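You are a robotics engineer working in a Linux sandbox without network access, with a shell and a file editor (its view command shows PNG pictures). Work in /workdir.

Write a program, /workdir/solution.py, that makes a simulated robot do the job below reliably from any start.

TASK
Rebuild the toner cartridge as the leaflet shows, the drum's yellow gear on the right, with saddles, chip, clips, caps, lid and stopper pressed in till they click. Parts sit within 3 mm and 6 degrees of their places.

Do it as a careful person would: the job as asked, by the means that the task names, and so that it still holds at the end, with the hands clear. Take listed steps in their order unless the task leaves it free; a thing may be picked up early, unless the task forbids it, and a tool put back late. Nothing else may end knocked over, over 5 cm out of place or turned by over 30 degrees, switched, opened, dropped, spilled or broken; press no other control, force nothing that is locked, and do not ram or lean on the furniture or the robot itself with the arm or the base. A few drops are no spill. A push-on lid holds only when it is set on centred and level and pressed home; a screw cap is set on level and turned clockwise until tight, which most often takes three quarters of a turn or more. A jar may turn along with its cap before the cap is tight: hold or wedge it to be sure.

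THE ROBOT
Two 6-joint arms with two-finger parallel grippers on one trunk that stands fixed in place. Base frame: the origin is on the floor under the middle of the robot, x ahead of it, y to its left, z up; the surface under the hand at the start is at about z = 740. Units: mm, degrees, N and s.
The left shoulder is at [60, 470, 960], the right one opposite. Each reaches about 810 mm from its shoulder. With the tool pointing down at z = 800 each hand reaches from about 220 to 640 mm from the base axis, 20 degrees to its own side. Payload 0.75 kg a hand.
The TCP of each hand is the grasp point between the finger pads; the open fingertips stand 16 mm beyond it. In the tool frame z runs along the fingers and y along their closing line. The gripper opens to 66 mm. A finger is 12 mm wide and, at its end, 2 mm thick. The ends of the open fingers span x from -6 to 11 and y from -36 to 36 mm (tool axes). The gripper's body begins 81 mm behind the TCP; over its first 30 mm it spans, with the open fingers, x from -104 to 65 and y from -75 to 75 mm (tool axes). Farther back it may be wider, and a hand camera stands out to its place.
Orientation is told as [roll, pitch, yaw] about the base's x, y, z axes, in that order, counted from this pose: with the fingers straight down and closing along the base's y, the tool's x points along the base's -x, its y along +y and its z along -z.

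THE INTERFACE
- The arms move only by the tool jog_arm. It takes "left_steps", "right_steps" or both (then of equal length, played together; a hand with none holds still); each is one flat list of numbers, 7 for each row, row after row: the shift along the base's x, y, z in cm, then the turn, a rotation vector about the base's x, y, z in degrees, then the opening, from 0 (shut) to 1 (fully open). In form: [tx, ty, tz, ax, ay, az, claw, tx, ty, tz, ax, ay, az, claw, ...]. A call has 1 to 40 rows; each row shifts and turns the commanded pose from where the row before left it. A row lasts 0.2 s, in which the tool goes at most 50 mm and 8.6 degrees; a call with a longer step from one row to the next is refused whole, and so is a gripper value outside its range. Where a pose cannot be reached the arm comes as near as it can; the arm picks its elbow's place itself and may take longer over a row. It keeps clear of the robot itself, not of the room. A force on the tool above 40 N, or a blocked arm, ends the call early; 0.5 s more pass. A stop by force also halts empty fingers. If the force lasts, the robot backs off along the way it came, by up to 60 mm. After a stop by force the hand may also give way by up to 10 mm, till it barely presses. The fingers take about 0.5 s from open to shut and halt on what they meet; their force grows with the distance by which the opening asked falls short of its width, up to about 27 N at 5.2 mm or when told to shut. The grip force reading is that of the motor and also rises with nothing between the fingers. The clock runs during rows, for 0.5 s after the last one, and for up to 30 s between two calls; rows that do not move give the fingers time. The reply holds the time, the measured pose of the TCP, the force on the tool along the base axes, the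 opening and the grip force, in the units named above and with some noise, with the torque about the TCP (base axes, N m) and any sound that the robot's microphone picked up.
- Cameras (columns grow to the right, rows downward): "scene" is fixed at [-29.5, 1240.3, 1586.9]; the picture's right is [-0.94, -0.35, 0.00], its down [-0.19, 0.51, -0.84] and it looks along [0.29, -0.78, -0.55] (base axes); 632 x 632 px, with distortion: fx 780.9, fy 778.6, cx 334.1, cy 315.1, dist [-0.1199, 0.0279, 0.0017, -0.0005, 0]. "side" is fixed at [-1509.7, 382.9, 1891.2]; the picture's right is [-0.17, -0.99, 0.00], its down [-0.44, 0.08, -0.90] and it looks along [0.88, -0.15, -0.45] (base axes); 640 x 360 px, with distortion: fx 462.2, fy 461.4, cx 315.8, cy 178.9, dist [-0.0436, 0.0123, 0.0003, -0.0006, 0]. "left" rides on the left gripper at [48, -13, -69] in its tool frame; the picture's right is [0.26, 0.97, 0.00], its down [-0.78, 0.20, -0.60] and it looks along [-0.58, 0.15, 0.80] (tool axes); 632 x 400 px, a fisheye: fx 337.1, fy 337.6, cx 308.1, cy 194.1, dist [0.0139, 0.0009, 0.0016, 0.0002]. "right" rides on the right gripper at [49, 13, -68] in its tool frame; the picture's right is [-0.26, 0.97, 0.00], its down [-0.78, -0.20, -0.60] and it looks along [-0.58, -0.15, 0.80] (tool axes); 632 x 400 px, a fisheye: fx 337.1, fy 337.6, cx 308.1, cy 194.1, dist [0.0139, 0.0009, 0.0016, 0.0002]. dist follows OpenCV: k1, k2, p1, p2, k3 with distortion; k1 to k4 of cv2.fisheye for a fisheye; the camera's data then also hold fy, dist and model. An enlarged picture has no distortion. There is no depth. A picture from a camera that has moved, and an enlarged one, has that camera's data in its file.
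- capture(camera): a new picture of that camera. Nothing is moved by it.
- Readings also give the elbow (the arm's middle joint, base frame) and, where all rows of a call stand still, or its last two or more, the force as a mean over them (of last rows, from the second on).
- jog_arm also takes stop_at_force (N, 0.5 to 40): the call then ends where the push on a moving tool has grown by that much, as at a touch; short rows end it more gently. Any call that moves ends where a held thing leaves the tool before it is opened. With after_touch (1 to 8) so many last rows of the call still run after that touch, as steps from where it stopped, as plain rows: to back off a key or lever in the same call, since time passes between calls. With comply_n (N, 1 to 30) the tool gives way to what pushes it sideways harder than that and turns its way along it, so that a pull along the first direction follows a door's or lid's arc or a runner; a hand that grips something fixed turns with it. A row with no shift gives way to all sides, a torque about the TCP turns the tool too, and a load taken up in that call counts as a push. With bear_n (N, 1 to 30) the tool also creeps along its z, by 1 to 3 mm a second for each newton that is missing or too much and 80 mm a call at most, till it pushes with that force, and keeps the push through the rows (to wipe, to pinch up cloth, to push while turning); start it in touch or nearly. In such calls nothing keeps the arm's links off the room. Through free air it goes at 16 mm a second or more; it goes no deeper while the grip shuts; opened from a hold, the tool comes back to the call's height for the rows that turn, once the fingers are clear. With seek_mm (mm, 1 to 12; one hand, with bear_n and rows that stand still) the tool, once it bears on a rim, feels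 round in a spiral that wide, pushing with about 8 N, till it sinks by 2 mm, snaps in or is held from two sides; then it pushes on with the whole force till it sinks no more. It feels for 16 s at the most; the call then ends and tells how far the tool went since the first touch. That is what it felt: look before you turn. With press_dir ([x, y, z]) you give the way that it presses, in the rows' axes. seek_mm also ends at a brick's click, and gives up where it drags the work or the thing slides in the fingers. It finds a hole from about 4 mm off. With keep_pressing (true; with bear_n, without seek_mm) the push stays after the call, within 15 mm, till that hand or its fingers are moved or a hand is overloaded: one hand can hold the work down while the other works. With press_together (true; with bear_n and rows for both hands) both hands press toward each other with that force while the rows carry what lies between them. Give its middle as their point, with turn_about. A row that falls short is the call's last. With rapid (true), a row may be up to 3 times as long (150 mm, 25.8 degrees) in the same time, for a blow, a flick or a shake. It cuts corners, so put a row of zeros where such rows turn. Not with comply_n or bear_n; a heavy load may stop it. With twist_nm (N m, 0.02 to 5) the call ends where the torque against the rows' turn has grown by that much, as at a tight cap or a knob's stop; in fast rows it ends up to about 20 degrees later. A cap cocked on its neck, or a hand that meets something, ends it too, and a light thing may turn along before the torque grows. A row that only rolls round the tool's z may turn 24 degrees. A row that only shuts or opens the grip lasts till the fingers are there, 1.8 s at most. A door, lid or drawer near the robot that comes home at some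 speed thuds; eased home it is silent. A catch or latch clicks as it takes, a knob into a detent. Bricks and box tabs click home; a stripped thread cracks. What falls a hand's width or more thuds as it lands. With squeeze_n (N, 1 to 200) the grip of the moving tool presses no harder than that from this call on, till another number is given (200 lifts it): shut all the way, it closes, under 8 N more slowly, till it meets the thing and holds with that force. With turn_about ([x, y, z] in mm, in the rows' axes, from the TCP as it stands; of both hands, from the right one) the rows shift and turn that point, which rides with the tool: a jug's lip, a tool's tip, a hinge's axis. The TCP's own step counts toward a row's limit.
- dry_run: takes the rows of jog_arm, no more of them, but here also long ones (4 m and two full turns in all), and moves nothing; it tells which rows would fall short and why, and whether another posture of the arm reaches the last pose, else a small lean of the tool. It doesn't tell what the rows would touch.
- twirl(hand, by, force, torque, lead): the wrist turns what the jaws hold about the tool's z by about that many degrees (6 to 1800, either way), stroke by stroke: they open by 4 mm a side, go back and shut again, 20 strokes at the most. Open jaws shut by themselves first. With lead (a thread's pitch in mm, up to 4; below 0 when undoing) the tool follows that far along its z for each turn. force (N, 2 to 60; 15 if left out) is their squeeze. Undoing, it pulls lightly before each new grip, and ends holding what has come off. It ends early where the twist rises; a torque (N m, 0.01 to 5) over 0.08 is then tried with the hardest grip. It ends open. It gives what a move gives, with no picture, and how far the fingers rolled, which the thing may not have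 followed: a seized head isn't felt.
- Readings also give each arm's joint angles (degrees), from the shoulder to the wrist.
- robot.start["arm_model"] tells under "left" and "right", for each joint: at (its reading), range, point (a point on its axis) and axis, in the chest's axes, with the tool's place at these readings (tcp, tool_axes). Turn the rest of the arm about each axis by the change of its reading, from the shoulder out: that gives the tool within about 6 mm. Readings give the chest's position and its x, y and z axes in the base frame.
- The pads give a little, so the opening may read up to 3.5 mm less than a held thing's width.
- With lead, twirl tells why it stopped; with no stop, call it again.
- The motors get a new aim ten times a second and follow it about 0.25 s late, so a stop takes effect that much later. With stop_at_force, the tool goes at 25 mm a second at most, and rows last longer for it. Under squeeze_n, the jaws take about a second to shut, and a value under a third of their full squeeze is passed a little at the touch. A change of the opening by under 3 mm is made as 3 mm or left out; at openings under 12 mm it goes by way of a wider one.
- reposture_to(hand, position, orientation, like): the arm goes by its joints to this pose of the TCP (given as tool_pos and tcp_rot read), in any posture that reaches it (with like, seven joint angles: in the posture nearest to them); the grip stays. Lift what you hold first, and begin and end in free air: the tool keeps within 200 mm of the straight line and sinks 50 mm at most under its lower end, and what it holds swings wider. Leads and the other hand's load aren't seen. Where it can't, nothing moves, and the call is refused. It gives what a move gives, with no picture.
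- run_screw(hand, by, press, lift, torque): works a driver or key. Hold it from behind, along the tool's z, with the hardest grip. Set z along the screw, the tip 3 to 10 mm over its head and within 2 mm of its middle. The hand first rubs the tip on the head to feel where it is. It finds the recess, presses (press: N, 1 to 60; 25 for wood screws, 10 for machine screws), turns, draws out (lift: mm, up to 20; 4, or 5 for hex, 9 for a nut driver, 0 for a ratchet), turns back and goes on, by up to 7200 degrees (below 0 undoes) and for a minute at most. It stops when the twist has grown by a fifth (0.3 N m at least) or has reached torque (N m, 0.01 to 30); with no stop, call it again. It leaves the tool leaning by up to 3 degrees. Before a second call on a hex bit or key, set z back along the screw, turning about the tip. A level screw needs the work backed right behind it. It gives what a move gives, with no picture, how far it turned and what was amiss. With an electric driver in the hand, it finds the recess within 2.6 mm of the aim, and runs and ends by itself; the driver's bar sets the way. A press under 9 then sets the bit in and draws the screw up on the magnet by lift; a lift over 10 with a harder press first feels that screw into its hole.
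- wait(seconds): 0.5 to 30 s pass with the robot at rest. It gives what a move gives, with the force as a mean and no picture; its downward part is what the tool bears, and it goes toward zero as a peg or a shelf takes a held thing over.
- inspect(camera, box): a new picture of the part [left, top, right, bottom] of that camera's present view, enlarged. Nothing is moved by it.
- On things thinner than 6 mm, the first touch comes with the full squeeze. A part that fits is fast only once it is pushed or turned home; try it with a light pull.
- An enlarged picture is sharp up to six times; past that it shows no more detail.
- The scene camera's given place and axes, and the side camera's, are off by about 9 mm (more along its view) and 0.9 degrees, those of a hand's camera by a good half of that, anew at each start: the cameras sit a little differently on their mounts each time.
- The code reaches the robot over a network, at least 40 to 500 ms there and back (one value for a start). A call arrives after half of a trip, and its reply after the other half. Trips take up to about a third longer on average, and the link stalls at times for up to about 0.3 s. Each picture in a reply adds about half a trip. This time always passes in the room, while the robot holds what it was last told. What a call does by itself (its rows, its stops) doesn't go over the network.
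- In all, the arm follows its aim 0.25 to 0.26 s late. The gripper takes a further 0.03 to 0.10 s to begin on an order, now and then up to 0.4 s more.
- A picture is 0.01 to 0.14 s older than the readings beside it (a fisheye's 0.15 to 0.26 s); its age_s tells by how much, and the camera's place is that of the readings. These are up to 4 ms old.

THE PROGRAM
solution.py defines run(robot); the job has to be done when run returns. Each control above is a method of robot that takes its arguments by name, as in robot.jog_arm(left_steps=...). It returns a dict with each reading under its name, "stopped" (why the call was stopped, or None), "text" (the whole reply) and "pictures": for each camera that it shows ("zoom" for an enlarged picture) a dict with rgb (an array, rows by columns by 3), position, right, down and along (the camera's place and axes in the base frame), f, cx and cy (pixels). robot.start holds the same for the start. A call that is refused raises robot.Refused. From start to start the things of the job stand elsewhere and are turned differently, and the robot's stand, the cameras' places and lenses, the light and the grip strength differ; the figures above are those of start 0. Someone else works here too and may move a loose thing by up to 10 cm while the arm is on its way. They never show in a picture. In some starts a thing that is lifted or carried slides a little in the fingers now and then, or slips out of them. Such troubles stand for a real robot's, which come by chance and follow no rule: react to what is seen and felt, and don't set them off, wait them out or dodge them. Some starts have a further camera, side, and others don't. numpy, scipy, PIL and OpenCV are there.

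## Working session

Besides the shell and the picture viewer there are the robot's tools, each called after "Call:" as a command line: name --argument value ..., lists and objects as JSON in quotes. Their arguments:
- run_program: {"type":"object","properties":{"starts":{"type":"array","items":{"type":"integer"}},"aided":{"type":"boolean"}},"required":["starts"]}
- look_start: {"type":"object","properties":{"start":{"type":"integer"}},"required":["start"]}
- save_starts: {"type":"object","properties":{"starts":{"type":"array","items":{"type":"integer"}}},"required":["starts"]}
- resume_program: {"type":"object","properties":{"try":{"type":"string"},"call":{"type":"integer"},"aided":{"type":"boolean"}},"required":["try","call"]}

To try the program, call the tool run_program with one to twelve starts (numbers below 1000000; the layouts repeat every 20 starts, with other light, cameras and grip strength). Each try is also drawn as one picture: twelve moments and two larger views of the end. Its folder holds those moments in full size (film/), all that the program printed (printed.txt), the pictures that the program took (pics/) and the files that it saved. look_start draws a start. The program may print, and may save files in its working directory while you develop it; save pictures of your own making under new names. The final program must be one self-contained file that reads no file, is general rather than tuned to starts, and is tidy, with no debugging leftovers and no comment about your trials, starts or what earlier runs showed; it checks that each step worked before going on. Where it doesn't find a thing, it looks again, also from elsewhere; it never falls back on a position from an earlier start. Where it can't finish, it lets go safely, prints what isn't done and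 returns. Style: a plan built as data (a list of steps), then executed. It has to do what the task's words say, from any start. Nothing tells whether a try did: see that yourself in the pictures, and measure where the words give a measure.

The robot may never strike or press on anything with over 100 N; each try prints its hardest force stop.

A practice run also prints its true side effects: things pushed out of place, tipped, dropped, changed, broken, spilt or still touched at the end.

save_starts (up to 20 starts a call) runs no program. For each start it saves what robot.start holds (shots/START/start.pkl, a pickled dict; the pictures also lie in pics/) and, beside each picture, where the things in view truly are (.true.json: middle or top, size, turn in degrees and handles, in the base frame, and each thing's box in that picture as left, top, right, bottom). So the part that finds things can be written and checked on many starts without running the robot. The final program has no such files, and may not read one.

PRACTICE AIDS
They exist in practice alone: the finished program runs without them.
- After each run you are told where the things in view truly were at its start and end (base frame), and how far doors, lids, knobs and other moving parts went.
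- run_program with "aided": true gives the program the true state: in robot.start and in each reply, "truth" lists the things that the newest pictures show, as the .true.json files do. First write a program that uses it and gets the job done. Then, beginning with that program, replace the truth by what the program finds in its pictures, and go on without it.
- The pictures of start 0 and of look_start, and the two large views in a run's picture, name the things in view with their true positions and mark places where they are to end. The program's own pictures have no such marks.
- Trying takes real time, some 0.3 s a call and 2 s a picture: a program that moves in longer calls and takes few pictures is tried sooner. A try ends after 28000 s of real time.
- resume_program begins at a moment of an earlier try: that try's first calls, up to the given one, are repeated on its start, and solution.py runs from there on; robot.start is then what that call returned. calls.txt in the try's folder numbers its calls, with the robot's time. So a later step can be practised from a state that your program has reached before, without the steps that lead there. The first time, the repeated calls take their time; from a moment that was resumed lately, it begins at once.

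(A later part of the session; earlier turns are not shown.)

```bash
cd /workdir; ls; ls dev dev/src; wc -l dev/src/*.py; cat dev/build.sh; cat dev/devlog.py; cat dev/lib.py; cat dev/t7.py
```

```text
dev
pics
runs
shots
solution.py
start0
dev:
ba.pkl
ba.py
base.py
build.sh
cal.py
devlog.py
ffing.py
ffing0.py
ffing2.py
fhand.py
fing.pkl
fkin.py
fkin2.py
fkin3.py
fkin4.py
flong.py
frack.py
froll.py
fshell.py
fsmall.py
geo.py
kin.py
kin_012_start16.pkl
kin_012_start3.pkl
kin_012_start5.pkl
lib.py
m.png
m1.png
mont.py
mount.pkl
paints.py
photo.py
plot.py
sheet.py
shell.pkl
small.pkl
src
t1.py
t2.py
t3.py
t4.py
t5.py
t6.py
t7.py
true16.py
wire.py
zm.py

dev/src:
10_geometry.py
20_solid.py
30_parts.py
40_arm.py
50_vision.py
60_rig.py
70_senses.py
   58 dev/src/10_geometry.py
  142 dev/src/20_solid.py
  135 dev/src/30_parts.py
  148 dev/src/40_arm.py
  236 dev/src/50_vision.py
  131 dev/src/60_rig.py
  192 dev/src/70_senses.py
 1042 total
#!/bin/bash
# build.sh [extra files]: concatenates the sources into solution.py
cd /workdir; python3 - "$@" <<'PY'
import glob,sys
open('solution.py','w').write('\n\n\n'.join(open(f).read().strip('\n') for f in sorted(glob.glob('dev/src/*.py'))+sys.argv[1:])+'\n')
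PY
python3 -m py_compile solution.py && wc -l solution.py; rm -rf __pycache__
import pickle, time, traceback, os
np.set_printoptions(precision=2, suppress=True, linewidth=220)
CALLS = [0]
def LOG(*a):
    with open('log.txt', 'a') as f: print('[%d]' % CALLS[0], *[round(float(x), 2) if isinstance(x, (float, np.floating)) else x for x in a], file=f)
def _plain(o):
    if isinstance(o, View):
        names = {id(k.solid): n for n, k in KINDS.items()}; names.update({id(globals()[n]): n for n in ('FINGER', 'PALM', 'UPPER_LINK', 'FORE_LINK')})
        return dict(shot=True, lens={k: (cv2.imencode('.png', v)[1] if k == 'rgb' else v) for k, v in o.lens.items()}, camera=o.camera, screens=[(names[id(b.solid)], b.pose, b.margin) for b in o.screens])
    return [_plain(x) for x in o] if isinstance(o, (list, tuple)) else o
def DUMP(tag, o):
    with open('dump.pkl', 'ab') as f: pickle.dump((tag, CALLS[0], _plain(o)), f)
class Counted:
    def __init__(s, robot): s.r = robot; s.start = robot.start; s.Refused = robot.Refused
    def __getattr__(s, name):
        def call(**k):
            CALLS[0] += 1
            return getattr(s.r, name)(**k)
        return call
import glob as _g, os as _o
for _f in sorted(_g.glob('/workdir/dev/src/*.py')): exec(compile(open(_f).read(),_f,'exec'))
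import json,pickle,glob,time,sys
from PIL import Image, ImageDraw
np.set_printoptions(precision=2,suppress=True,linewidth=170)
def LOG(*a): print(*[round(float(x),2) if isinstance(x,(float,np.floating)) else x for x in a])
def survey_shots(run): return [Shot(l,c,[Body(FINGER,p,m) for p,m in sc]) for l,c,sc in pickle.load(open(f'/workdir/runs/{run}/survey.pkl','rb'))]
def truth(start): return json.load(open(f'/workdir/shots/{start%20}/pics/000_scene.true.json'))['things']
def mosaic(shots,h=742,res=2.0):
    g=np.mgrid[850:150:-res,700:-700:-res]; P=np.c_[g.reshape(2,-1).T,np.full(g[0].size,h)]; acc=0;W=1e-9
    for s in shots:
        w=(s.sees(P)*(300/np.linalg.norm(P-s.eye,axis=1))**16).reshape(g[0].shape)[...,None]
        acc=acc+w*cv2.remap(s.lens['rgb'],s.project(P).reshape(*g[0].shape,2).astype('f4'),None,1); W=W+w
    return (acc/W).astype('u1')
def DUMP(*a): pass
def _rich(o):
    if isinstance(o,dict) and o.get('shot'):
        return Shot({k:(cv2.imdecode(v,1) if k=='rgb' else v) for k,v in o['lens'].items()},o['camera'],[Body(KINDS[n].solid if n in KINDS else globals()[n],p,m) for n,p,m in o['screens']])
    return [_rich(x) for x in o] if isinstance(o,list) else o
def dumps(run,tag=None):
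    with open(glob.glob(f'/workdir/runs/{run}*')[0]+'/dump.pkl','rb') as f:
        while True:
            try: t,c,o=pickle.load(f)
            except EOFError: return
            if tag is None or t in tag.split('|'): yield t,c,_rich(o)
def draw(shot,items,size=420,gamma=.7,text=''):
    a=((shot.lens['rgb']/255.)**gamma*255).astype('u1'); k=size/a.shape[1]; a=cv2.resize(a,None,fx=k,fy=k,interpolation=cv2.INTER_AREA)
    for n,(S,T) in enumerate(items):
        if T is None: continue
        p,_=shot.edges(S,T,1500)
        if len(p):
            for x,y in (shot.project(apply(T,p))+.5)*k-.5: cv2.circle(a,(int(x*16),int(y*16)),8,[(255,0,0),(0,255,255),(255,0,255)][n%3],-1,cv2.LINE_AA,4)
    cv2.putText(a,text,(3,14),0,.45,(255,0,255)); return np.pad(a,((0,size-a.shape[0]),(0,0),(0,0)))
def sheet(ims,cols=4):
    ims=list(ims)
    while len(ims)%cols: ims.append(ims[0]*0)
    Image.fromarray(np.concatenate([np.concatenate(ims[k:k+cols],1) for k in range(0,len(ims),cols)])).save('/workdir/dev/m.png')
def run(robot):
    t=time.process_time()
    names=['white saddle','blue saddle','chip','charge roller','developer roller','drum','auger','lid','wiper','stopper','cap','cap','clip','clip','cover']
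    r=Senses(Counted(robot),[Part(n) for n in names])
    try:
        r.calibrate(); r.survey()
        LOG('missing',[p.kind.name for p in r.parts if p.pose is None])
        arm=r.arms[0]; r.park(r.arms[1]); k=1 if r.shell.pose[0,1]>0 else -1
        best=None
        for lean in (25,35,45):
          for flip in (0,180):
            G=shift(-30*k,-59.4 if k>0 else 56.8,12 if k>0 else 22)@turn(Y*(180-k*lean))@turn(Z*flip)@shift(-3,0,-16); T=r.shell.pose@G; c=arm.strain(T)+arm.strain(shift(0,0,50)@T)+flip/1000
            if (best is None or c<best[0]) and not touches(arm.bodies(arm.solve(T),16),r.obstacles(),0.5): best=(c,T)
        T=best[1]; arm.opening=16; r.travel(arm,shift(0,0,50)@T); r.drive(arm,arm.line(arm.tool,T)); arm.opening=0; arm.play([np.zeros(6)]*5); LOG(arm.reply['text'])
        r.drive(arm,arm.line(arm.tool,shift(-62,0,0)@T,6)); LOG(arm.reply['text'])
        arm.opening=16; arm.play([np.zeros(6)]*5); r.drive(arm,arm.line(arm.tool,shift(0,0,60)@arm.tool))
    except Exception: LOG(traceback.format_exc()); print(traceback.format_exc()[-600:])
    LOG('cpu',time.process_time()-t)
```

```bash
cd /workdir; cat dev/src/00* dev/src/10_geometry.py dev/src/20_solid.py dev/src/30_parts.py 2>/dev/null
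```

```text
from collections import namedtuple
from functools import cached_property
from itertools import product

import cv2
import numpy as np
from scipy.optimize import least_squares
from scipy.spatial.transform import Rotation

TABLE = 740.0
X, Y, Z = np.eye(3)


class Trouble(Exception):
    """A step did not work out; it may be tried again."""


# ---------------------------------------------------------------- poses (4 x 4, mm and degrees)

def unit(v):
    return v / np.maximum(np.linalg.norm(v, axis=-1, keepdims=True), 1e-12)


def shift(*v):
    T = np.eye(4)
    T[:3, 3] = np.ravel(v)
    return T


def turn(vector):
    T = np.eye(4)
    T[:3, :3] = cv2.Rodrigues(np.radians(np.asarray(vector, float)))[0]
    return T


def inv(T):
    return np.linalg.inv(T)


def apply(T, points):
    return np.asarray(points, float) @ T[:3, :3].T + T[:3, 3]


def nudge(T, step):
    """T shifted by step[:3] and turned about its own origin by step[3:], along the outer axes."""
    moved = turn(step[3:]) @ T
    moved[:3, 3] = T[:3, 3] + step[:3]
    return moved


def step_between(A, B):
    """The step that nudges A onto B."""
    return np.r_[B[:3, 3] - A[:3, 3], Rotation.from_matrix(B[:3, :3] @ A[:3, :3].T).as_rotvec(degrees=True)]


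def heading(v):
    return np.degrees(np.arctan2(v[1], v[0]))

# ---------------------------------------------------------------- solids made of convex pieces

# A piece spans two rings of corners. Of a round one only the outline shows; a shiny one shows no true edges.
Piece = namedtuple('Piece', 'a b paint round shiny', defaults=(None, False, False))


def prism(axis, low, high, outline, paint=None):
    outline = np.array(outline, float)
    return Piece(np.insert(outline, axis, low, 1), np.insert(outline, axis, high, 1), paint)


def rectangle(x0, x1, y0, y1, z):
    return np.array([(x0, y0, z), (x1, y0, z), (x1, y1, z), (x0, y1, z)], float)


def box(x0, x1, y0, y1, z0, z1, paint=None):
    return Piece(rectangle(x0, x1, y0, y1, z0), rectangle(x0, x1, y0, y1, z1), paint)


def rod(axis, low, high, radius, paint=None, at=(0, 0), taper=0.0, shiny=False):
    count = 12 if radius < 5 else 24
    angles = np.arange(count) * 2 * np.pi / count
    ring = np.c_[np.cos(angles), np.sin(angles)]
    return Piece(np.insert(at + ring * radius, axis, low, 1), np.insert(at + ring * (radius - taper), axis, high, 1),
                 paint, True, shiny)


def mirrored(pieces, axis=0):
    flip = 1 - 2 * np.eye(3)[axis]
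    return pieces + [p._replace(a=p.a * flip, b=p.b * flip) for p in pieces]


def spaced(length, pitch):
    count = max(1, round(length / pitch))
    return (np.arange(count) + 0.5) / count


def faces_of(piece):
    """The corner lists of a piece's sides, then of its two ends."""
    a, b = piece.a, piece.b
    return [np.array([a[i - 1], a[i], b[i], b[i - 1]]) for i in range(len(a))] + [a, b]


class Solid:
    """A union of pieces, with sample points on its edges (rim) and on its faces (skin)."""

    def __init__(self, pieces, pitch):
        self.pieces = pieces
        self.corners = np.concatenate([np.r_[p.a, p.b] for p in pieces])
        self.low, self.high = self.corners.min(0), self.corners.max(0)
        self.middle, self.radius = (self.low + self.high) / 2, np.linalg.norm(self.high - self.low) / 2
        planes = [[self.plane(face, p) for face in faces_of(p)] for p in pieces]
        self.first = np.cumsum([0] + [len(group) for group in planes[:-1]])
        self.planes = np.concatenate(planes).astype('f4')
        self.sample_edges(planes, pitch)
        self.sample_faces(planes, 2.5 * pitch)
        self.probes = np.r_[self.corners, self.rim[::2], self.skin]

    @staticmethod
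    def plane(face, piece):
        normal = unit(np.cross(face, np.roll(face, -1, 0)).sum(0))
        normal *= np.sign((face.mean(0) - np.r_[piece.a, piece.b].mean(0)) @ normal)
        return np.r_[normal, normal @ face.mean(0)]

    def sample_edges(self, planes, pitch):
        rows = []
        for p, group in zip(self.pieces, planes):
            n = len(p.a)
            for i in range(n):
                for u, v, other, soft in ((p.a[i - 1], p.a[i], n, False), (p.b[i - 1], p.b[i], n + 1, False),
                                          (p.a[i], p.b[i], (i + 1) % n, p.round)):
                    length = np.linalg.norm(v - u)
                    if length > 0.3 and not p.shiny:
                        same = np.r_[(v - u) / length, group[i][:3], group[other][:3], soft]
                        rows += [np.r_[u + (v - u) * s, same] for s in spaced(length, pitch * np.clip(length / 40, 1, 2))]
        rows = np.array(rows)
        at, along, one, two, soft = *np.split(rows[:, :12], 4, 1), rows[:, 12] > 0
        filled = sum((self.depth(at + 0.08 * (np.cos(t) * one + np.sin(t) * np.cross(along, one))) < 0).astype(int)
                     for t in (np.arange(24) + 0.5) * np.pi / 12)
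        keep = np.where(soft, self.depth(at + 0.1 * unit(one + two)) > 0, (filled != 12) & (filled < 23))
        self.rim, self.along, self.sides, self.soft = at[keep], along[keep], (one[keep], two[keep]), soft[keep]

    def sample_faces(self, planes, pitch):
        rows, paints = [], []
        for p, group in zip(self.pieces, planes):
            for face, plane in zip(faces_of(p), group):
                if len(face) == 4:
                    u, v = face[1] - face[0], face[2] - face[3]
                    points = [(face[0] + u * s) * (1 - t) + (face[3] + v * s) * t
                              for s in spaced(np.linalg.norm(u), pitch)
                              for t in spaced(np.linalg.norm(face[3] - face[0]), pitch)]
                else:
                    centre = face.mean(0)
                    points = [centre + (corner - centre) * s for corner in face[::2]
                              for s in spaced(np.linalg.norm(corner - centre), pitch)]
                rows += [np.r_[point, plane[:3]] for point in points]
                paints += [p.paint] * len(points)
        rows = np.array(rows)
        keep = self.depth(rows[:, :3] + 0.05 * rows[:, 3:]) > 0
        self.skin, self.normals, self.paints = rows[keep, :3], rows[keep, 3:], np.array(paints)[keep]

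    def depth(self, points):
        """Roughly how far outside the points are; negative inside."""
        return np.maximum.reduceat(points.astype('f4') @ self.planes[:, :3].T - self.planes[:, 3], self.first, 1).min(1)

    def hides(self, eye, points, grow=-0.04):
        room = (self.planes[:, 3] + grow - self.planes[:, :3] @ eye).astype('f4')
        rate = (points - eye).astype('f4') @ self.planes[:, :3].T
        ahead = rate > -1e-6
        cross = room / np.where(np.abs(rate) < 1e-6, 1e-6, rate)
        enter = np.maximum.reduceat(np.where(ahead, 0, cross), self.first, 1)
        leave = np.minimum.reduceat(np.where(ahead, cross, 1), self.first, 1)
        return (enter < np.minimum(leave, 1)).any(1)

    def outline(self, eye, most):
        """Points of the edges that show from the eye, and the edges' directions there."""
        one, two = (((eye - self.rim) * side).sum(1) > 0 for side in self.sides)
        shown = thinned(np.flatnonzero(np.where(self.soft, one != two, one | two)), 2 * most)
        shown = shown[~self.hides(eye, self.rim[shown])]
        return self.rim[shown], self.along[shown]


def thinned(items, most):
    return items[np.linspace(0, len(items) - 1, min(len(items), most)).astype(int)]


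# A solid at a pose, and how many millimetres others must keep away from it.
Body = namedtuple('Body', 'solid pose margin', defaults=(0.0,))


def touches(movers, obstacles, margin=0.0):
    for mover in movers:
        centre = apply(mover.pose, mover.solid.middle)
        for solid, pose, own_margin in obstacles:
            near, back = margin + mover.margin + own_margin, inv(pose)
            spot = apply(back, centre)
            if np.linalg.norm(spot - np.clip(spot, solid.low, solid.high)) < mover.solid.radius + near:
                points = apply(back @ mover.pose, mover.solid.probes)
                points = points[((points > solid.low - near) & (points < solid.high + near)).all(1)]
                if len(points) and solid.depth(points).min() < near:
                    return True
    return False
# ---------------------------------------------------------------- the things of the job
# Each is drawn as it sits in the cartridge: x to the right, y from the front to the back, z up.

def shell_pieces():
    def tower(x0, x1, y0, y1, front, back, knee, top):
        return prism(0, x0, x1, [(y0, 4), (y1, 4), (y1, knee), (y1 - back, top), (y0 + front, top), (y0, knee)])

    def pocket(x, y, half_x, half_y, wall, top):
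        def section(middle, half, k):
            return [(middle + k * (half + out), z) for out, z in ((0, 4), (wall, 4), (wall, top), (1, top), (0, top - 1.6))]
        return ([prism(1, y - half_y - wall, y + half_y + wall, section(x, half_x, k)) for k in (-1, 1)]
                + [prism(0, x - half_x, x + half_x, section(y, half_y, k)) for k in (-1, 1)])

    end = [box(122, 132, -58.1, -37, 4, 21.8), tower(122, 132, -37, -21.3, 0, 2, 37, 40),
           box(122, 132, -21.3, -12.5, 4, 28), tower(122, 132, -12.5, 0.75, 2, 2, 37, 40),
           box(122, 132, 0.75, 7.55, 4, 24), tower(122, 132, 7.55, 16.7, 2, 0, 37, 40),
           box(122, 132, 16.7, 20.1, 4, 30), box(129, 132, 20.1, 58.3, 4, 32),
           tower(117.4, 129, 22.1, 35.85, 0, 2.5, 20, 24), box(117.4, 129, 35.85, 42.6, 4, 13),
           tower(117.4, 129, 42.6, 55.25, 2.5, 0, 20, 24), box(105.85, 118.2, -54.7, -42.3, 4, 29.8),
           rod(2, 29.8, 41, 2.1, at=(112, -48.5), shiny=True), *pocket(108, -27.95, 6.25, 7.25, 2.6, 9)]
    end += [rod(2, 40, 47, 2.3, at=(127.5, y), taper=0.9) for y in (-28.9, 12.2)]
    end += [box(x - 0.5, x + 0.5, -58.1, 20.1, 4, 5) for x in (16.1, 48.3, 80.5)]
    rest = [box(-132, 132, -60.8, 58.3, 0.4, 4), box(-132, 132, -60.8, -58.1, 4, 21.8), box(-129, 129, 20.1, 22.1, 4, 32),
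            box(-129, 129, 55.25, 58.3, 4, 32), box(-85.9, -53.8, -77.1, -60.8, 0.4, 4),
            *pocket(-69.85, -69.05, 10.3, 4.3, 3, 12)]
    return [p._replace(paint='black') for p in mirrored(end) + rest]


def saddle_pieces(paint):
    prong = prism(0, -6, 6, [(3.4, 9.5), (7, 9.5), (7, 15), (4.85, 15), (3.4, 12.9)], paint)
    return [box(-6, 6, -7, 7, 0, 9.5, paint), *mirrored([prong], 1)]


SHAPES = {
    'shell': shell_pieces(),
    'rack': [box(-85, 85, -104, 104, 0, 4, 'wood'), *mirrored([box(63, 77, -100, 100, 4, 20)._replace(shiny=True)])],
    'white saddle': saddle_pieces('white'),
    'blue saddle': saddle_pieces('blue'),
    'chip': [box(-10, 10, -3.9, 3.9, 0, 22, 'green'), *mirrored([box(1.5, 7.6, -4.05, -3.9, 11, 19.1, 'yellow')])],
    'charge roller': [rod(0, -100.7, 100.7, 6, 'black'), rod(0, -114, 114, 3, shiny=True)],
    'developer roller': [rod(0, -113, 113, 7, 'brown'), *mirrored([rod(0, 113, 121.2, 6.7, 'white')]),
                         rod(0, -131, 131, 3, shiny=True)],
    'drum': [rod(0, -113, 113, 12, 'teal'), rod(0, 113, 121.2, 11.6, 'yellow'), rod(0, -121.2, -113, 12, 'black'),
             rod(0, -131, 131, 4, shiny=True)],
    'auger': [rod(0, -112.5, 112.5, 4.6, 'white'), *mirrored([rod(0, 112.5, 115.5, 6.3, 'white')]),
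              rod(0, -127, 127, 2.9, 'white')],
    'lid': [box(-128.6, 128.6, -16.2, 16.2, 0, 5, 'black'), box(-132, 132, -19, 19, 5, 9, 'black'),
            box(-32, 32, -7, 7, 9, 21, 'blue'), box(-102, -58, -8, 8, 9, 9.1, 'white'),
            rod(2, 9, 9.1, 12.5, at=(85, 0)), rod(2, 9.1, 9.2, 7.3, at=(85, 0))],
    'wiper': [box(-120, 120, -9, 9, 0, 2, 'grey'), box(-94.7, 94.7, -9, -7.4, 2, 12), box(-104, 104, 9, 17.8, 0, 1.9, 'amber'),
              *mirrored([rod(2, 2, 2.1, 3.2, at=(112, 0))])],
    'stopper': [rod(2, 0, 6, 7, 'red'), rod(2, 6, 8.5, 11, 'red'), rod(2, 8.5, 20, 8, 'red'), rod(2, 20, 21, 8, 'red', taper=1)],
    'cap': [box(-6, 6, -26, 26, 0, 7.8, 'grey'), box(-5.9, 5.9, -25.9, 25.9, 7.8, 11.8, 'grey'),
            rod(2, 11.8, 18.5, 2.4, 'grey'), rod(2, 18.5, 20, 2.4, 'grey', taper=0.9),
            *mirrored([rod(2, -0.1, 0, 2.9, at=(0, 20.6))], 1)],
    'clip': [rod(2, 0, 9, 6.55, 'yellow'), rod(2, 9, 12, 6.45, 'yellow'), rod(2, 12, 13, 6.45, 'yellow', taper=1)],
    'cover': [box(-134, 134, -24, 24, 7, 9.5, 'orange'), *mirrored([box(-116, 116, 22, 24, 0, 7, 'orange')], 1),
              *mirrored([rod(2, 9.5, 9.6, 3.2, at=(127.5, 0))])],
}
RACK = 16.0


def upright(up):
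    """The turn that brings a direction to the vertical."""
    up = unit(np.array(up, float))
    axis = np.cross(up, Z) if abs(up[2]) < 1 else X
    return turn(unit(axis) * np.degrees(np.arccos(up[2])))


def about(axis, step, through=(0, 0, 0)):
    return np.array([shift(through) @ turn(axis * a) @ shift(-np.array(through)) for a in np.arange(0, 360, step)])


class Kind:
    """What is known of a kind of thing.

    ups: the directions that may point up where it lies, the likeliest first
    same: the turns that leave it as it was
    grips: where the fingers may meet it: (middle, closing direction, width)
    """

    def __init__(self, name, ups, same, grips, rolls=False):
        self.name, self.same, self.grips, self.rolls = name, same, grips, rolls
        self.long = max(np.ptp(np.r_[p.a, p.b], axis=0).max() for p in SHAPES[name]) > 100
        self.solid = Solid(SHAPES[name], 1.5 if self.long else 0.6)
        self.rests = [self.lying(upright(up)) for up in ups]
        self.rests += [shift(Z * RACK) @ self.rests[0]] if rolls else []

    def lying(self, R):
        """The pose, so turned, on the table with its middle over the origin."""
        middle = apply(R, self.solid.middle)
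        return shift(-middle[0], -middle[1], TABLE - round(apply(R, self.solid.corners)[:, 2].min() * 2 - 0.4) / 2) @ R


def along(reach, y, z, width):
    return [((x, y, z), Y, width) for x in (0, -reach / 3, reach / 3, -2 * reach / 3, 2 * reach / 3, -reach, reach)]


def roller(name, width):
    return Kind(name, [Z], about(X, 10), along(51, 0, 0, width), rolls=True)


ONCE, TWICE, ROUND = about(Z, 360), about(Z, 180), about(Z, 15)
KINDS = {kind.name: kind for kind in [
    Kind('shell', [Z], ONCE, along(60, -59.4, 15, 2.7) + along(60, 56.8, 25, 3) + [((x, -6, 33), X, 10) for x in (-127, 127)]),
    Kind('rack', [Z], TWICE, []),
    *[Kind(name, [X, Z, Y, -Z], TWICE, [((0, 0, 9.5), Y, 14), ((0, 0, 7.5), Y, 14), ((0, 0, 6), X, 12)])
      for name in ('white saddle', 'blue saddle')],
    Kind('chip', [-Y, Z, Y, X, -X, -Z], ONCE, [((0, -1, 16), X, 20), ((0, 0, 11), X, 20), ((0, 0, 13), Y, 8)]),
    roller('charge roller', 12), roller('developer roller', 14), roller('drum', 24), roller('auger', 10),
    Kind('lid', [Z], ONCE, along(24, 0, 14, 14) + along(90, 0, 6, 38)),
    Kind('wiper', [Z], ONCE, along(75, -8.2, 7, 1.6)),
    Kind('stopper', [Z, (1, 0, -0.25), -Z], ROUND, [((0, 0, 14), Y, 16)]),
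    Kind('cap', [X, Z, Y, (0.8, 0, -0.6)], TWICE, [((0, 0, 7), Y, 52), ((0, 0, 7), X, 12)]),
    Kind('clip', [Z, X, -Z], ROUND, [((0, 0, 7), Y, 13)]),
    Kind('cover', [Z], TWICE, along(96, 0, 5, 48)),
]}


class Part:
    """A thing of the job: where it belongs in the shell's frame, and where it was last seen."""

    def __init__(self, kind, seat=(0, 0, 0)):
        self.kind, self.seat = KINDS[kind], shift(seat)
        self.solid = self.kind.solid
        self.pose = None
        self.fitted = False

    @property
    def middle(self):
        return apply(self.pose, self.solid.middle)

    @property
    def body(self):
        return Body(self.solid, self.pose)
```

```bash
cd /workdir; cat dev/src/40_arm.py dev/src/50_vision.py
```

```text
# ---------------------------------------------------------------- the arms

UPPER_ARM, FOREARM, HAND = np.hypot(300, 60), 300.0, 199.75
CRANK = np.degrees(np.arctan2(60, 300))
LOWEST = np.array([-120, -95, 30, -150, 15, -165])
HIGHEST = np.array([120, 66, 170, 150, 118, 165])
SAG = np.array([0, -1.5, -0.3, 0, -0.15, 0])
STICTION = np.array([0.22, 0.66, 0.26, 0.08, 0.05, 0.2])
FULL_GAP = 66.0

FINGER = Solid([Piece(rectangle(-1.8, 7.8, 0, 1.6, 16), rectangle(-16.5, 23, 3.5, 19, -28)),
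                Piece(rectangle(-16.5, 23, 3.5, 19, -28), rectangle(-24, 24, 4, 22, -45)),
                box(-18, 24, 2, 20, -68, -45)], 1.5)
PALM = Solid([box(-18, 24, -74, 74, -98, -68), box(42, 65, -25, 25, -95, -70), box(-28, 28, -28, 28, -200, -98),
              prism(1, -22, 22, [(-98.5, -95.7), (-60.5, -113.5), (-20, -110), (-20, -134), (-70, -134), (-108, -116.5)])], 4)
UPPER_LINK = Solid([box(-45, 45, -45, 45, 60, UPPER_ARM + 35)], 10)
FORE_LINK = Solid([box(-30, FOREARM + 30, -35, 35, -30, 30)], 10)


class FingerEdges:
    """The edges of both fingers that show in the hand's own camera."""
    CORNERS = np.array([(15.7, 16.1, -20.2), (7.9, 1.58, 16.2), (7.8, 0.18, 15.95), (-1.65, -0.08, 15.2), (-13.5, 3.1, -19.8)])
    middle, radius = np.array([3, 0, 8.0]), 10.0

    def __init__(self, gap):
        rows = np.array([np.r_[a + (b - a) * s + Y * gap / 2, unit(b - a)] for a, b in zip(self.CORNERS, self.CORNERS[1:])
                         for s in spaced(np.linalg.norm(b - a), 0.5)])
        self.rows = np.r_[rows, rows * [1, -1, 1, 1, -1, 1]]

    def outline(self, eye, most):
        return np.split(thinned(self.rows, most), 2, 1)


def fingers(tool, gap, margin=0.0):
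    return [Body(FINGER, tool @ np.diag([1, k, 1, 1]) @ shift(Y * gap / 2), margin) for k in (1, -1)]


class Arm:
    """One arm. Joint angles are true ones (readings plus offset) unless they are named otherwise."""

    def __init__(self, robot, hand):
        self.robot, self.hand = robot, hand
        self.side = 1.0 if hand == 'right' else -1.0
        self.shoulder = np.array([60, -470 * self.side, 960.0])
        self.mount = shift(47.8, 12.67 * self.side, -69.45) @ turn(Z * (90 + 14.9 * self.side)) @ turn(X * -36.67)
        self.offset = np.zeros(6)
        self.opening = FULL_GAP
        self.lens = robot.start['pictures'][hand]
        self.held = self.grasp = None
        self.note(robot.start)

    def note(self, reply):
        tool = np.eye(4)
        tool[:3, :3] = Rotation.from_euler('xyz', reply[self.hand + '_tcp_rot'], degrees=True).as_matrix() * [-1, 1, -1]
        tool[:3, 3] = reply[self.hand + '_tool_pos']
        self.reading = self.solve(tool)
        self.gap = reply[self.hand + '_finger_gap']
        self.reply = reply

    @property
    def angles(self):
        return self.reading + self.offset

    @property
    def tool(self):
        return self.forward(self.angles)

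    def frames(self, q):
        """The poses of the upper arm at the shoulder, the forearm at the elbow, the wrist and the tool."""
        upper = shift(self.shoulder) @ turn(Z * self.side * q[0]) @ turn(Y * (q[1] + CRANK))
        fore = upper @ shift(0, 0, UPPER_ARM) @ turn(Y * (q[2] - CRANK - 90))
        wrist = fore @ shift(FOREARM, 0, 0) @ turn(X * self.side * q[3]) @ turn(Y * q[4]) @ turn(X * self.side * q[5])
        return upper, fore, wrist, wrist @ shift(HAND, 0, 0) @ turn(Y * 90)

    def forward(self, q):
        return self.frames(q)[3]

    def bodies(self, q, gap):
        upper, fore, _, tool = self.frames(q)
        return fingers(tool, gap) + [Body(PALM, tool, 4), Body(FORE_LINK, fore, 10), Body(UPPER_LINK, upper, 10)]

    def solve(self, T):
        """Joint angles for one tool pose or a stack of them; the elbow is straight where it is too far."""
        x, z = T[..., :3, 0], T[..., :3, 2]
        w = T[..., :3, 3] - HAND * z - self.shoulder
        d = np.minimum(np.linalg.norm(w, axis=-1), UPPER_ARM + FOREARM - 1e-6)
        swing = np.arctan2(w[..., 1], w[..., 0])
        inner = np.arccos(np.clip((UPPER_ARM ** 2 + d * d - FOREARM ** 2) / (2 * UPPER_ARM * d), -1, 1))
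        lift = np.arctan2(np.hypot(w[..., 0], w[..., 1]), w[..., 2]) - inner
        bend = np.arccos(np.clip((d * d - UPPER_ARM ** 2 - FOREARM ** 2) / (2 * UPPER_ARM * FOREARM), -1, 1))
        fore = np.stack([np.sin(lift + bend) * np.cos(swing), np.sin(lift + bend) * np.sin(swing),
                         np.cos(lift + bend)], -1)
        across = np.stack([-np.sin(swing), np.cos(swing), 0 * swing], -1)
        roll = np.arctan2((z * across).sum(-1), -(z * np.cross(fore, across)).sum(-1))
        pitch = np.arccos(np.clip((z * fore).sum(-1), -1, 1))
        spin = np.arctan2((fore * np.cross(z, x)).sum(-1), -(fore * x).sum(-1))
        q = np.degrees(np.stack([swing, lift, bend, roll, pitch, spin], -1))
        return q * [self.side, 1, 1, self.side, 1, self.side] + [0, -CRANK, CRANK, 0, 0, 0]

    def strain(self, T):
        """How awkward tool poses are for this arm; infinite where they cannot be reached."""
        q = self.solve(T)
        room = np.minimum(q - LOWEST, HIGHEST - q)
        cost = (np.maximum(1 - room / [20, 10, 30, 40, 20, 20], 0) ** 2).sum(-1) + (q[..., 3] / 120) ** 2
        return np.where(room.min(-1) >= 0, cost, np.inf)

    def line(self, start, goal, pace=12.0):
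        """Joint angles along a straight line that starts and ends gently; pace in mm a row."""
        step = step_between(start, goal)
        length = max(np.linalg.norm(step[:3]), np.linalg.norm(step[3:]) * 5)
        return [self.solve(nudge(start, step * s)) for s in eased(length / pace)]

    def sweep(self, start, goal, pace=30.0):
        """Joint angles that change evenly, starting and ending gently."""
        d = np.abs(goal - start)
        length = max(10 * np.hypot(d[0], d[1] + d[2] / 2) + 4 * (d[3] + d[4]), 5 * np.hypot(d[1:5].sum(), d[0] + d[5]))
        return [start + (goal - start) * s for s in eased(length / pace)]

    def follow(self, path, **options):
        """Play joint angles as rows. Each joint is led by as much as it sticks, and let go of at the end."""
        at, way, aims = self.angles, np.zeros(6), [self.angles]
        for q in path:
            moving = np.abs(q - at) > 0.03
            at, way = np.where(moving, q, at), np.where(moving, np.sign(q - at), way)
            aims.append(at + way * STICTION)
        poses = [self.forward(q - self.offset + SAG) for q in aims + [aims[-1]] * 3 + [at]]
        rows = []
        for a, b in zip(poses, poses[1:]):
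            step = step_between(a, b)
            count = int(max(np.linalg.norm(step[:3]) / 48, np.linalg.norm(step[3:]) / 8.3)) + 1
            rows += [step / count] * count
        return self.play(rows, **options)

    def play(self, rows, **options):
        """Send rows (mm and degrees); returns why they were cut short, if they were."""
        claw = float(np.clip(self.opening / FULL_GAP, 0, 1))
        for k in range(0, len(rows), 40):
            flat = [float(v) for row in rows[k:k + 40] for v in (*row[:3] / 10, *row[3:], claw)]
            self.note(self.robot.jog_arm(**{self.hand + '_steps': flat}, **options))
            if self.reply['stopped']:
                return self.reply['stopped']


def eased(rows):
    count = int(rows * 1.5) + 2
    return (1 - np.cos(np.pi * np.arange(1, count + 1) / count)) / 2

# ---------------------------------------------------------------- seeing

# Brightness, red over green and green over blue, as logarithms and against the bare table.
PAINTS = {
    'table': (0, 0, 0), 'shade': (-0.3, 0.01, 0.03), 'floor': (-0.4, -0.01, -0.06), 'wood': (-0.17, 0.1, 0.14),
    'black': (-0.9, -0.05, -0.15), 'white': (0.3, -0.07, -0.12), 'grey': (0, -0.07, -0.16), 'blue': (-0.28, -0.35, -0.55),
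    'green': (-0.45, -0.5, 0.2), 'teal': (-0.46, -0.93, 0.02), 'yellow': (0, 0, 0.58), 'amber': (-0.03, 0.13, 0.38),
    'orange': (-0.24, 0.35, 0.55), 'red': (-0.38, 0.77, -0.02), 'brown': (-0.65, 0.13, 0.03),
}


def pixels(lens, local):
    """Where points given in a camera's frame show in its picture."""
    scale = 1 / np.maximum(local[:, 2], 1e-3)
    if lens.get('model') == 'fisheye':
        radius = np.hypot(local[:, 0], local[:, 1]) + 1e-9
        angle = np.arctan2(radius, local[:, 2])
        scale = angle * np.polyval(np.r_[lens['dist'][::-1], 1], angle ** 2) / radius
    return local[:, :2] * scale[:, None] * [lens['f'], lens.get('fy', lens['f'])] + [lens['cx'], lens['cy']]


class View:
    """A camera at a pose, and the bodies that stand in its view."""

    def __init__(self, lens, camera, screens):
        self.lens, self.camera, self.screens = lens, camera, screens
        self.size = np.array(lens['rgb'].shape[1::-1])

    @property
    def eye(self):
        return self.camera[:3, 3]

    def project(self, points):
        return pixels(self.lens, apply(inv(self.camera), np.atleast_2d(points)))

    def scale(self, point):
        """Pixels to a millimetre at that point."""
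        return np.linalg.norm(np.diff(self.project([point, point + self.camera[:3, 0]]), axis=0))

    def sees(self, points):
        uv = self.project(points)
        seen = ((uv > 3) & (uv < self.size - 4)).all(1)
        for solid, pose, margin in self.screens:
            back = inv(pose)
            if seen.any() and in_line(self.eye, points[seen], apply(pose, solid.middle), solid.radius + margin):
                seen[seen] = ~solid.hides(apply(back, self.eye), apply(back, points[seen]), margin)
        return seen


class Shot(View):
    """A view and its picture."""

    @cached_property
    def image(self):
        return cv2.GaussianBlur(np.sqrt(self.lens['rgb'].astype('f4') / 255 + 0.01), (0, 0), 0.8)

    def edges(self, solid, pose, most):
        """The solid's edge points and directions that this picture should show, in the solid's frame."""
        points, along = solid.outline(apply(inv(pose), self.eye), most)
        seen = self.sees(apply(pose, points))
        return points[seen], along[seen]

    def place(self, points, along, pose):
        """Pixels and normals in the picture of such edge points."""
        uv = self.project(apply(pose, points))
        return uv, unit(self.project(apply(pose, points + 0.05 * along)) - uv) @ [[0, 1], [-1, 0]]

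    def offsets(self, uv, normals, reach):
        """How far along each normal the nearest clear edge lies, and how clear it is."""
        steps = np.arange(-reach - 1, reach + 2)
        profile = 0
        for aside in (-2, 0, 2):
            xy = ((uv + aside * normals @ [[0, 1], [-1, 0]])[:, None] + steps[:, None] * normals[:, None]).astype('f4')
            profile = profile + cv2.remap(self.image, xy, None, cv2.INTER_LINEAR, borderMode=cv2.BORDER_REPLICATE) / 3
        slope = np.linalg.norm(profile[:, 2:] - profile[:, :-2], axis=2)
        before, here, after = slope[:, :-2], slope[:, 1:-1], slope[:, 2:]
        score = (here >= before) * (here > after) * (here > 0.012) * np.sqrt(here) * np.exp(-1.4 * (steps[2:-2] / reach) ** 2)
        best = np.arange(len(uv)), score.argmax(1)
        a, b, c = before[best], here[best], after[best]
        fine = np.clip(0.5 * (a - c) / np.minimum(a - 2 * b + c, -1e-9), -0.5, 0.5)
        return steps[2:-2][best[1]] + fine, (score[best] > 0) * b / (b + 0.036)

    def edge_maps(self, step):
        """Blurred maps, shrunk by step, of the edges that face each of eight directions."""
        small = cv2.GaussianBlur(cv2.resize(self.image, None, fx=1 / step, fy=1 / step, interpolation=cv2.INTER_AREA), (0, 0), 0.6)
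        gx, gy = cv2.Sobel(small, -1, 1, 0) / 4, cv2.Sobel(small, -1, 0, 1) / 4
        maps = []
        for angle in np.arange(8) * np.pi / 8:
            c, s = np.float32(np.cos(angle)), np.float32(np.sin(angle))
            g = np.maximum(np.linalg.norm(c * gx + s * gy, axis=2) - 1.5 * np.linalg.norm(c * gy - s * gx, axis=2), 0)
            maps.append(cv2.GaussianBlur(cv2.dilate(g / (g + 0.06), np.ones((3, 3))), (0, 0), 1.0))
        return np.array(maps)

    @cached_property
    def paints(self):
        """For each paint, how likely it is at each pixel."""
        r, g, b = np.moveaxis(np.log(self.image) * 2, 2, 0)
        tone = np.dstack([(r + g + b) / 3, r - g, g - b])
        sample = tone[::4, ::4].reshape(-1, 3)
        beige = sample[(np.abs(sample - (-0.45, 0.1, 0.22)) < (0.6, 0.13, 0.18)).all(1)]
        tone -= np.median(beige, 0) if len(beige) > 200 else (-0.4, 0.1, 0.2)
        tone[..., 0] = np.maximum(tone[..., 0], PAINTS['black'][0])
        odds = {name: (1 + (((tone - value) / (0.28, 0.07, 0.08)) ** 2).sum(2, dtype='f4')) ** -4 for name, value in PAINTS.items()}
        total = sum(odds.values())
        return {name: value / total for name, value in odds.items()}

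    def colour_match(self, solid, pose):
        """How well the picture has the solid's paints where they should be."""
        eye = apply(inv(pose), self.eye)
        shown = np.flatnonzero((unit(eye - solid.skin) * solid.normals).sum(1) > 0.4)
        shares = []
        for paint in set(solid.paints[shown]) - {None}:
            points = solid.skin[thinned(shown[solid.paints[shown] == paint], 150)]
            points = apply(pose, points[~solid.hides(eye, points)])
            u, v = self.project(points[self.sees(points)]).round().astype(int).T
            shares += [self.paints[paint][v, u].mean()] if len(u) > 3 else []
        return np.mean(shares) if shares else 0.0


def in_line(eye, points, centre, radius):
    rays = points - eye
    share = np.clip(rays @ (centre - eye) / (rays * rays).sum(1), 0, 1)
    return np.linalg.norm(eye + rays * share[:, None] - centre, axis=1).min() < radius


def moved_about(pose, pivot, step):
    return nudge(shift(pivot), step) @ shift(-pivot) @ pose


def fit(solid, pose, shots, slack, reach, expected=None, axes=np.eye(3)):
    """Draw the solid's edges onto those in the shots, from up to reach mm off. It may differ from the expected
    pose by about slack (mm and degrees along the axes). Returns the pose and the share of its edges found."""
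    expected = pose if expected is None else expected
    weigh = np.kron(np.eye(2), axes.T) / np.asarray(slack, float)[:, None]
    found, count = 0.0, 0
    for stage, share in enumerate((1, 0.8, 0.6, 0.4, 0.25, 0.15, 0.1, 0.1)):
        if stage in (0, 4):
            edges = [shot.edges(solid, pose, 900) for shot in shots]
        pivot = apply(pose, solid.middle)
        terms = []
        for shot, (points, along) in zip(shots, edges):
            if len(points) >= 20:
                world = apply(pose, points)
                uv, normals = shot.place(points, along, pose)
                scale = shot.scale(world.mean(0))
                noise = 0.5 + 0.1 * scale
                span = int(np.clip(reach * share * scale, 2 * noise + 2, 30))
                off, clear = shot.offsets(uv, normals, span)
                pull = np.stack([((shot.project(world + 0.01 * e) - uv) * normals).sum(1) * 100 for e in np.eye(3)], 1)
                terms.append(np.c_[pull, np.radians(np.cross(world - pivot, pull)), off, clear,
                                   np.tile([span / 4, noise, 8 / np.sqrt(len(off))], (len(off), 1))])
        if not terms:
            return pose, 0.0
        terms = np.concatenate(terms)
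        J, (off, clear, width, noise, weight) = terms[:, :6], terms[:, 6:].T
        back = weigh @ step_between(pose @ shift(solid.middle), expected @ shift(solid.middle))
        step = np.zeros(6)
        for _ in range(5):
            w = clear * weight / noise ** 2 / (1 + ((off - J @ step) / width) ** 2) / 4
            step = np.linalg.solve((J.T * w) @ J + weigh.T @ weigh, (J.T * w) @ off + weigh.T @ back)
        pose = moved_about(pose, pivot, step)
        found = np.average((np.abs(off - J @ step) < noise + 0.2) * np.minimum(2 * clear, 1), weights=weight)
    return pose, found


def slide(solid, guesses, shot, reach, normal=Z):
    """Shift each guessed pose by up to reach mm in a plane to where its edges match best; the best come first."""
    centre = apply(guesses[0], solid.middle)
    scale = shot.scale(centre)
    step = max(2, round(scale * min(solid.radius / 12, 2.0)))
    span = int(np.ceil(reach * scale / step))
    maps = shot.edge_maps(step)
    windows = np.lib.stride_tricks.sliding_window_view(
        np.pad(maps, ((0, 0), (span, span), (span, span)), constant_values=0.15), (2 * span + 1,) * 2, (1, 2))
    results = []
    for pose in guesses:
        points, along = shot.edges(solid, pose, 150 + int(solid.radius))
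        if len(points) >= 20:
            uv, normals = shot.place(points, along, pose)
            facing = np.round(np.arctan2(normals[:, 1], normals[:, 0]) / (np.pi / 8)).astype(int) % 8
            u, v = np.minimum(uv // step, np.array(maps.shape[:0:-1]) - 1).astype(int).T
            match = windows[facing, v, u].mean(0)
            wanted = (np.array(np.unravel_index(match.argmax(), match.shape))[::-1] - span) * step
            centre = apply(pose, points.mean(0))
            pull = (shot.project(centre + np.eye(3)) - shot.project(centre)).T
            results.append((match.max(), shift(np.linalg.solve(np.r_[pull, [normal]], np.r_[wanted, 0])) @ pose))
    return [pose for _, pose in sorted(results, key=lambda result: -result[0])]


CELL, CORNER, CELLS = 2.5, np.array([190, -650.0]), (248, 520)


def chart(shots, height):
    """The table from above, at a height: for each paint, how likely it is in each cell."""
    cells = np.c_[np.indices(CELLS).reshape(2, -1).T * CELL + CORNER, np.full(np.prod(CELLS), height)]
    sums, weights = np.zeros((len(PAINTS), *CELLS), 'f4'), np.full(CELLS, 1e-6, 'f4')
    for shot in shots:
        rays = cells - shot.eye
        coarse = cells.reshape(*CELLS, 3)[2::4, 2::4]
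        seen = shot.sees(coarse.reshape(-1, 3)).reshape(coarse.shape[:2]).astype('u1')
        weight = cv2.erode(seen, np.ones((3, 3))).repeat(4, 0).repeat(4, 1) * (300 / np.linalg.norm(rays, axis=1).reshape(CELLS)) ** 6
        uv = shot.project(cells).reshape(*CELLS, 2).astype('f4')
        sums += np.array([cv2.remap(shot.paints[name], uv, None, cv2.INTER_LINEAR) for name in PAINTS]) * weight
        weights += weight
    return dict(zip(PAINTS, sums / (weights + 0.01)))


def sightings(kind, rest, shots, count):
    """The poses at which the shots look most like a thing of this kind in this rest, with their scores."""
    solid = kind.solid
    eye = apply(inv(rest), Z * 1e4)
    top = np.flatnonzero(((solid.normals @ rest[2, :3]) > 0.6) & solid.paints.astype(bool))
    top = top[~solid.hides(eye, solid.skin[top])]
    points, paints = apply(rest, solid.skin[top]), solid.paints[top]
    names, areas = np.unique(paints, return_counts=True)
    samples = [(name, p[:2], share / min(area, 40)) for name, area, share in zip(names, areas, areas ** 0.3 / (areas ** 0.3).sum())
               for p in points[paints == name][np.random.default_rng(0).permutation(area)[:40]]]
    half = np.abs(apply(rest, solid.corners)[:, :2]).max(0) + 9
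    samples += [(names[areas.argmax()], half * (s, k)[::order], -1 / 40)
                for s in np.linspace(-1, 1, 10) for k in (-1, 1) for order in (1, -1)]
    pad = int(np.linalg.norm(half) / CELL) + 2
    maps = {name: np.pad(m, pad) for name, m in chart(shots, points[:, 2].mean() - 2).items()}
    best, yaws = np.full(CELLS, -1.0, 'f4'), np.zeros(CELLS)
    for yaw in np.arange(0, 360, np.clip(400 / solid.radius, 3, 45)):
        score, R = np.zeros(CELLS, 'f4'), turn(Z * yaw)[:2, :2]
        for name, point, weight in samples:
            i, j = (R @ point / CELL).round().astype(int) + pad
            score += np.float32(weight) * maps[name][i:i + CELLS[0], j:j + CELLS[1]]
        yaws[score > best] = yaw
        best = np.maximum(best, score)
    found = []
    for _ in range(count):
        i, j = np.unravel_index(best.argmax(), CELLS)
        found.append((best[i, j], shift(*(CORNER + CELL * np.array([i, j])), 0) @ turn(Z * yaws[i, j]) @ rest))
        cv2.circle(best, (int(j), int(i)), int(min(half.max(), 40) / CELL), -1, -1)
    return found
```

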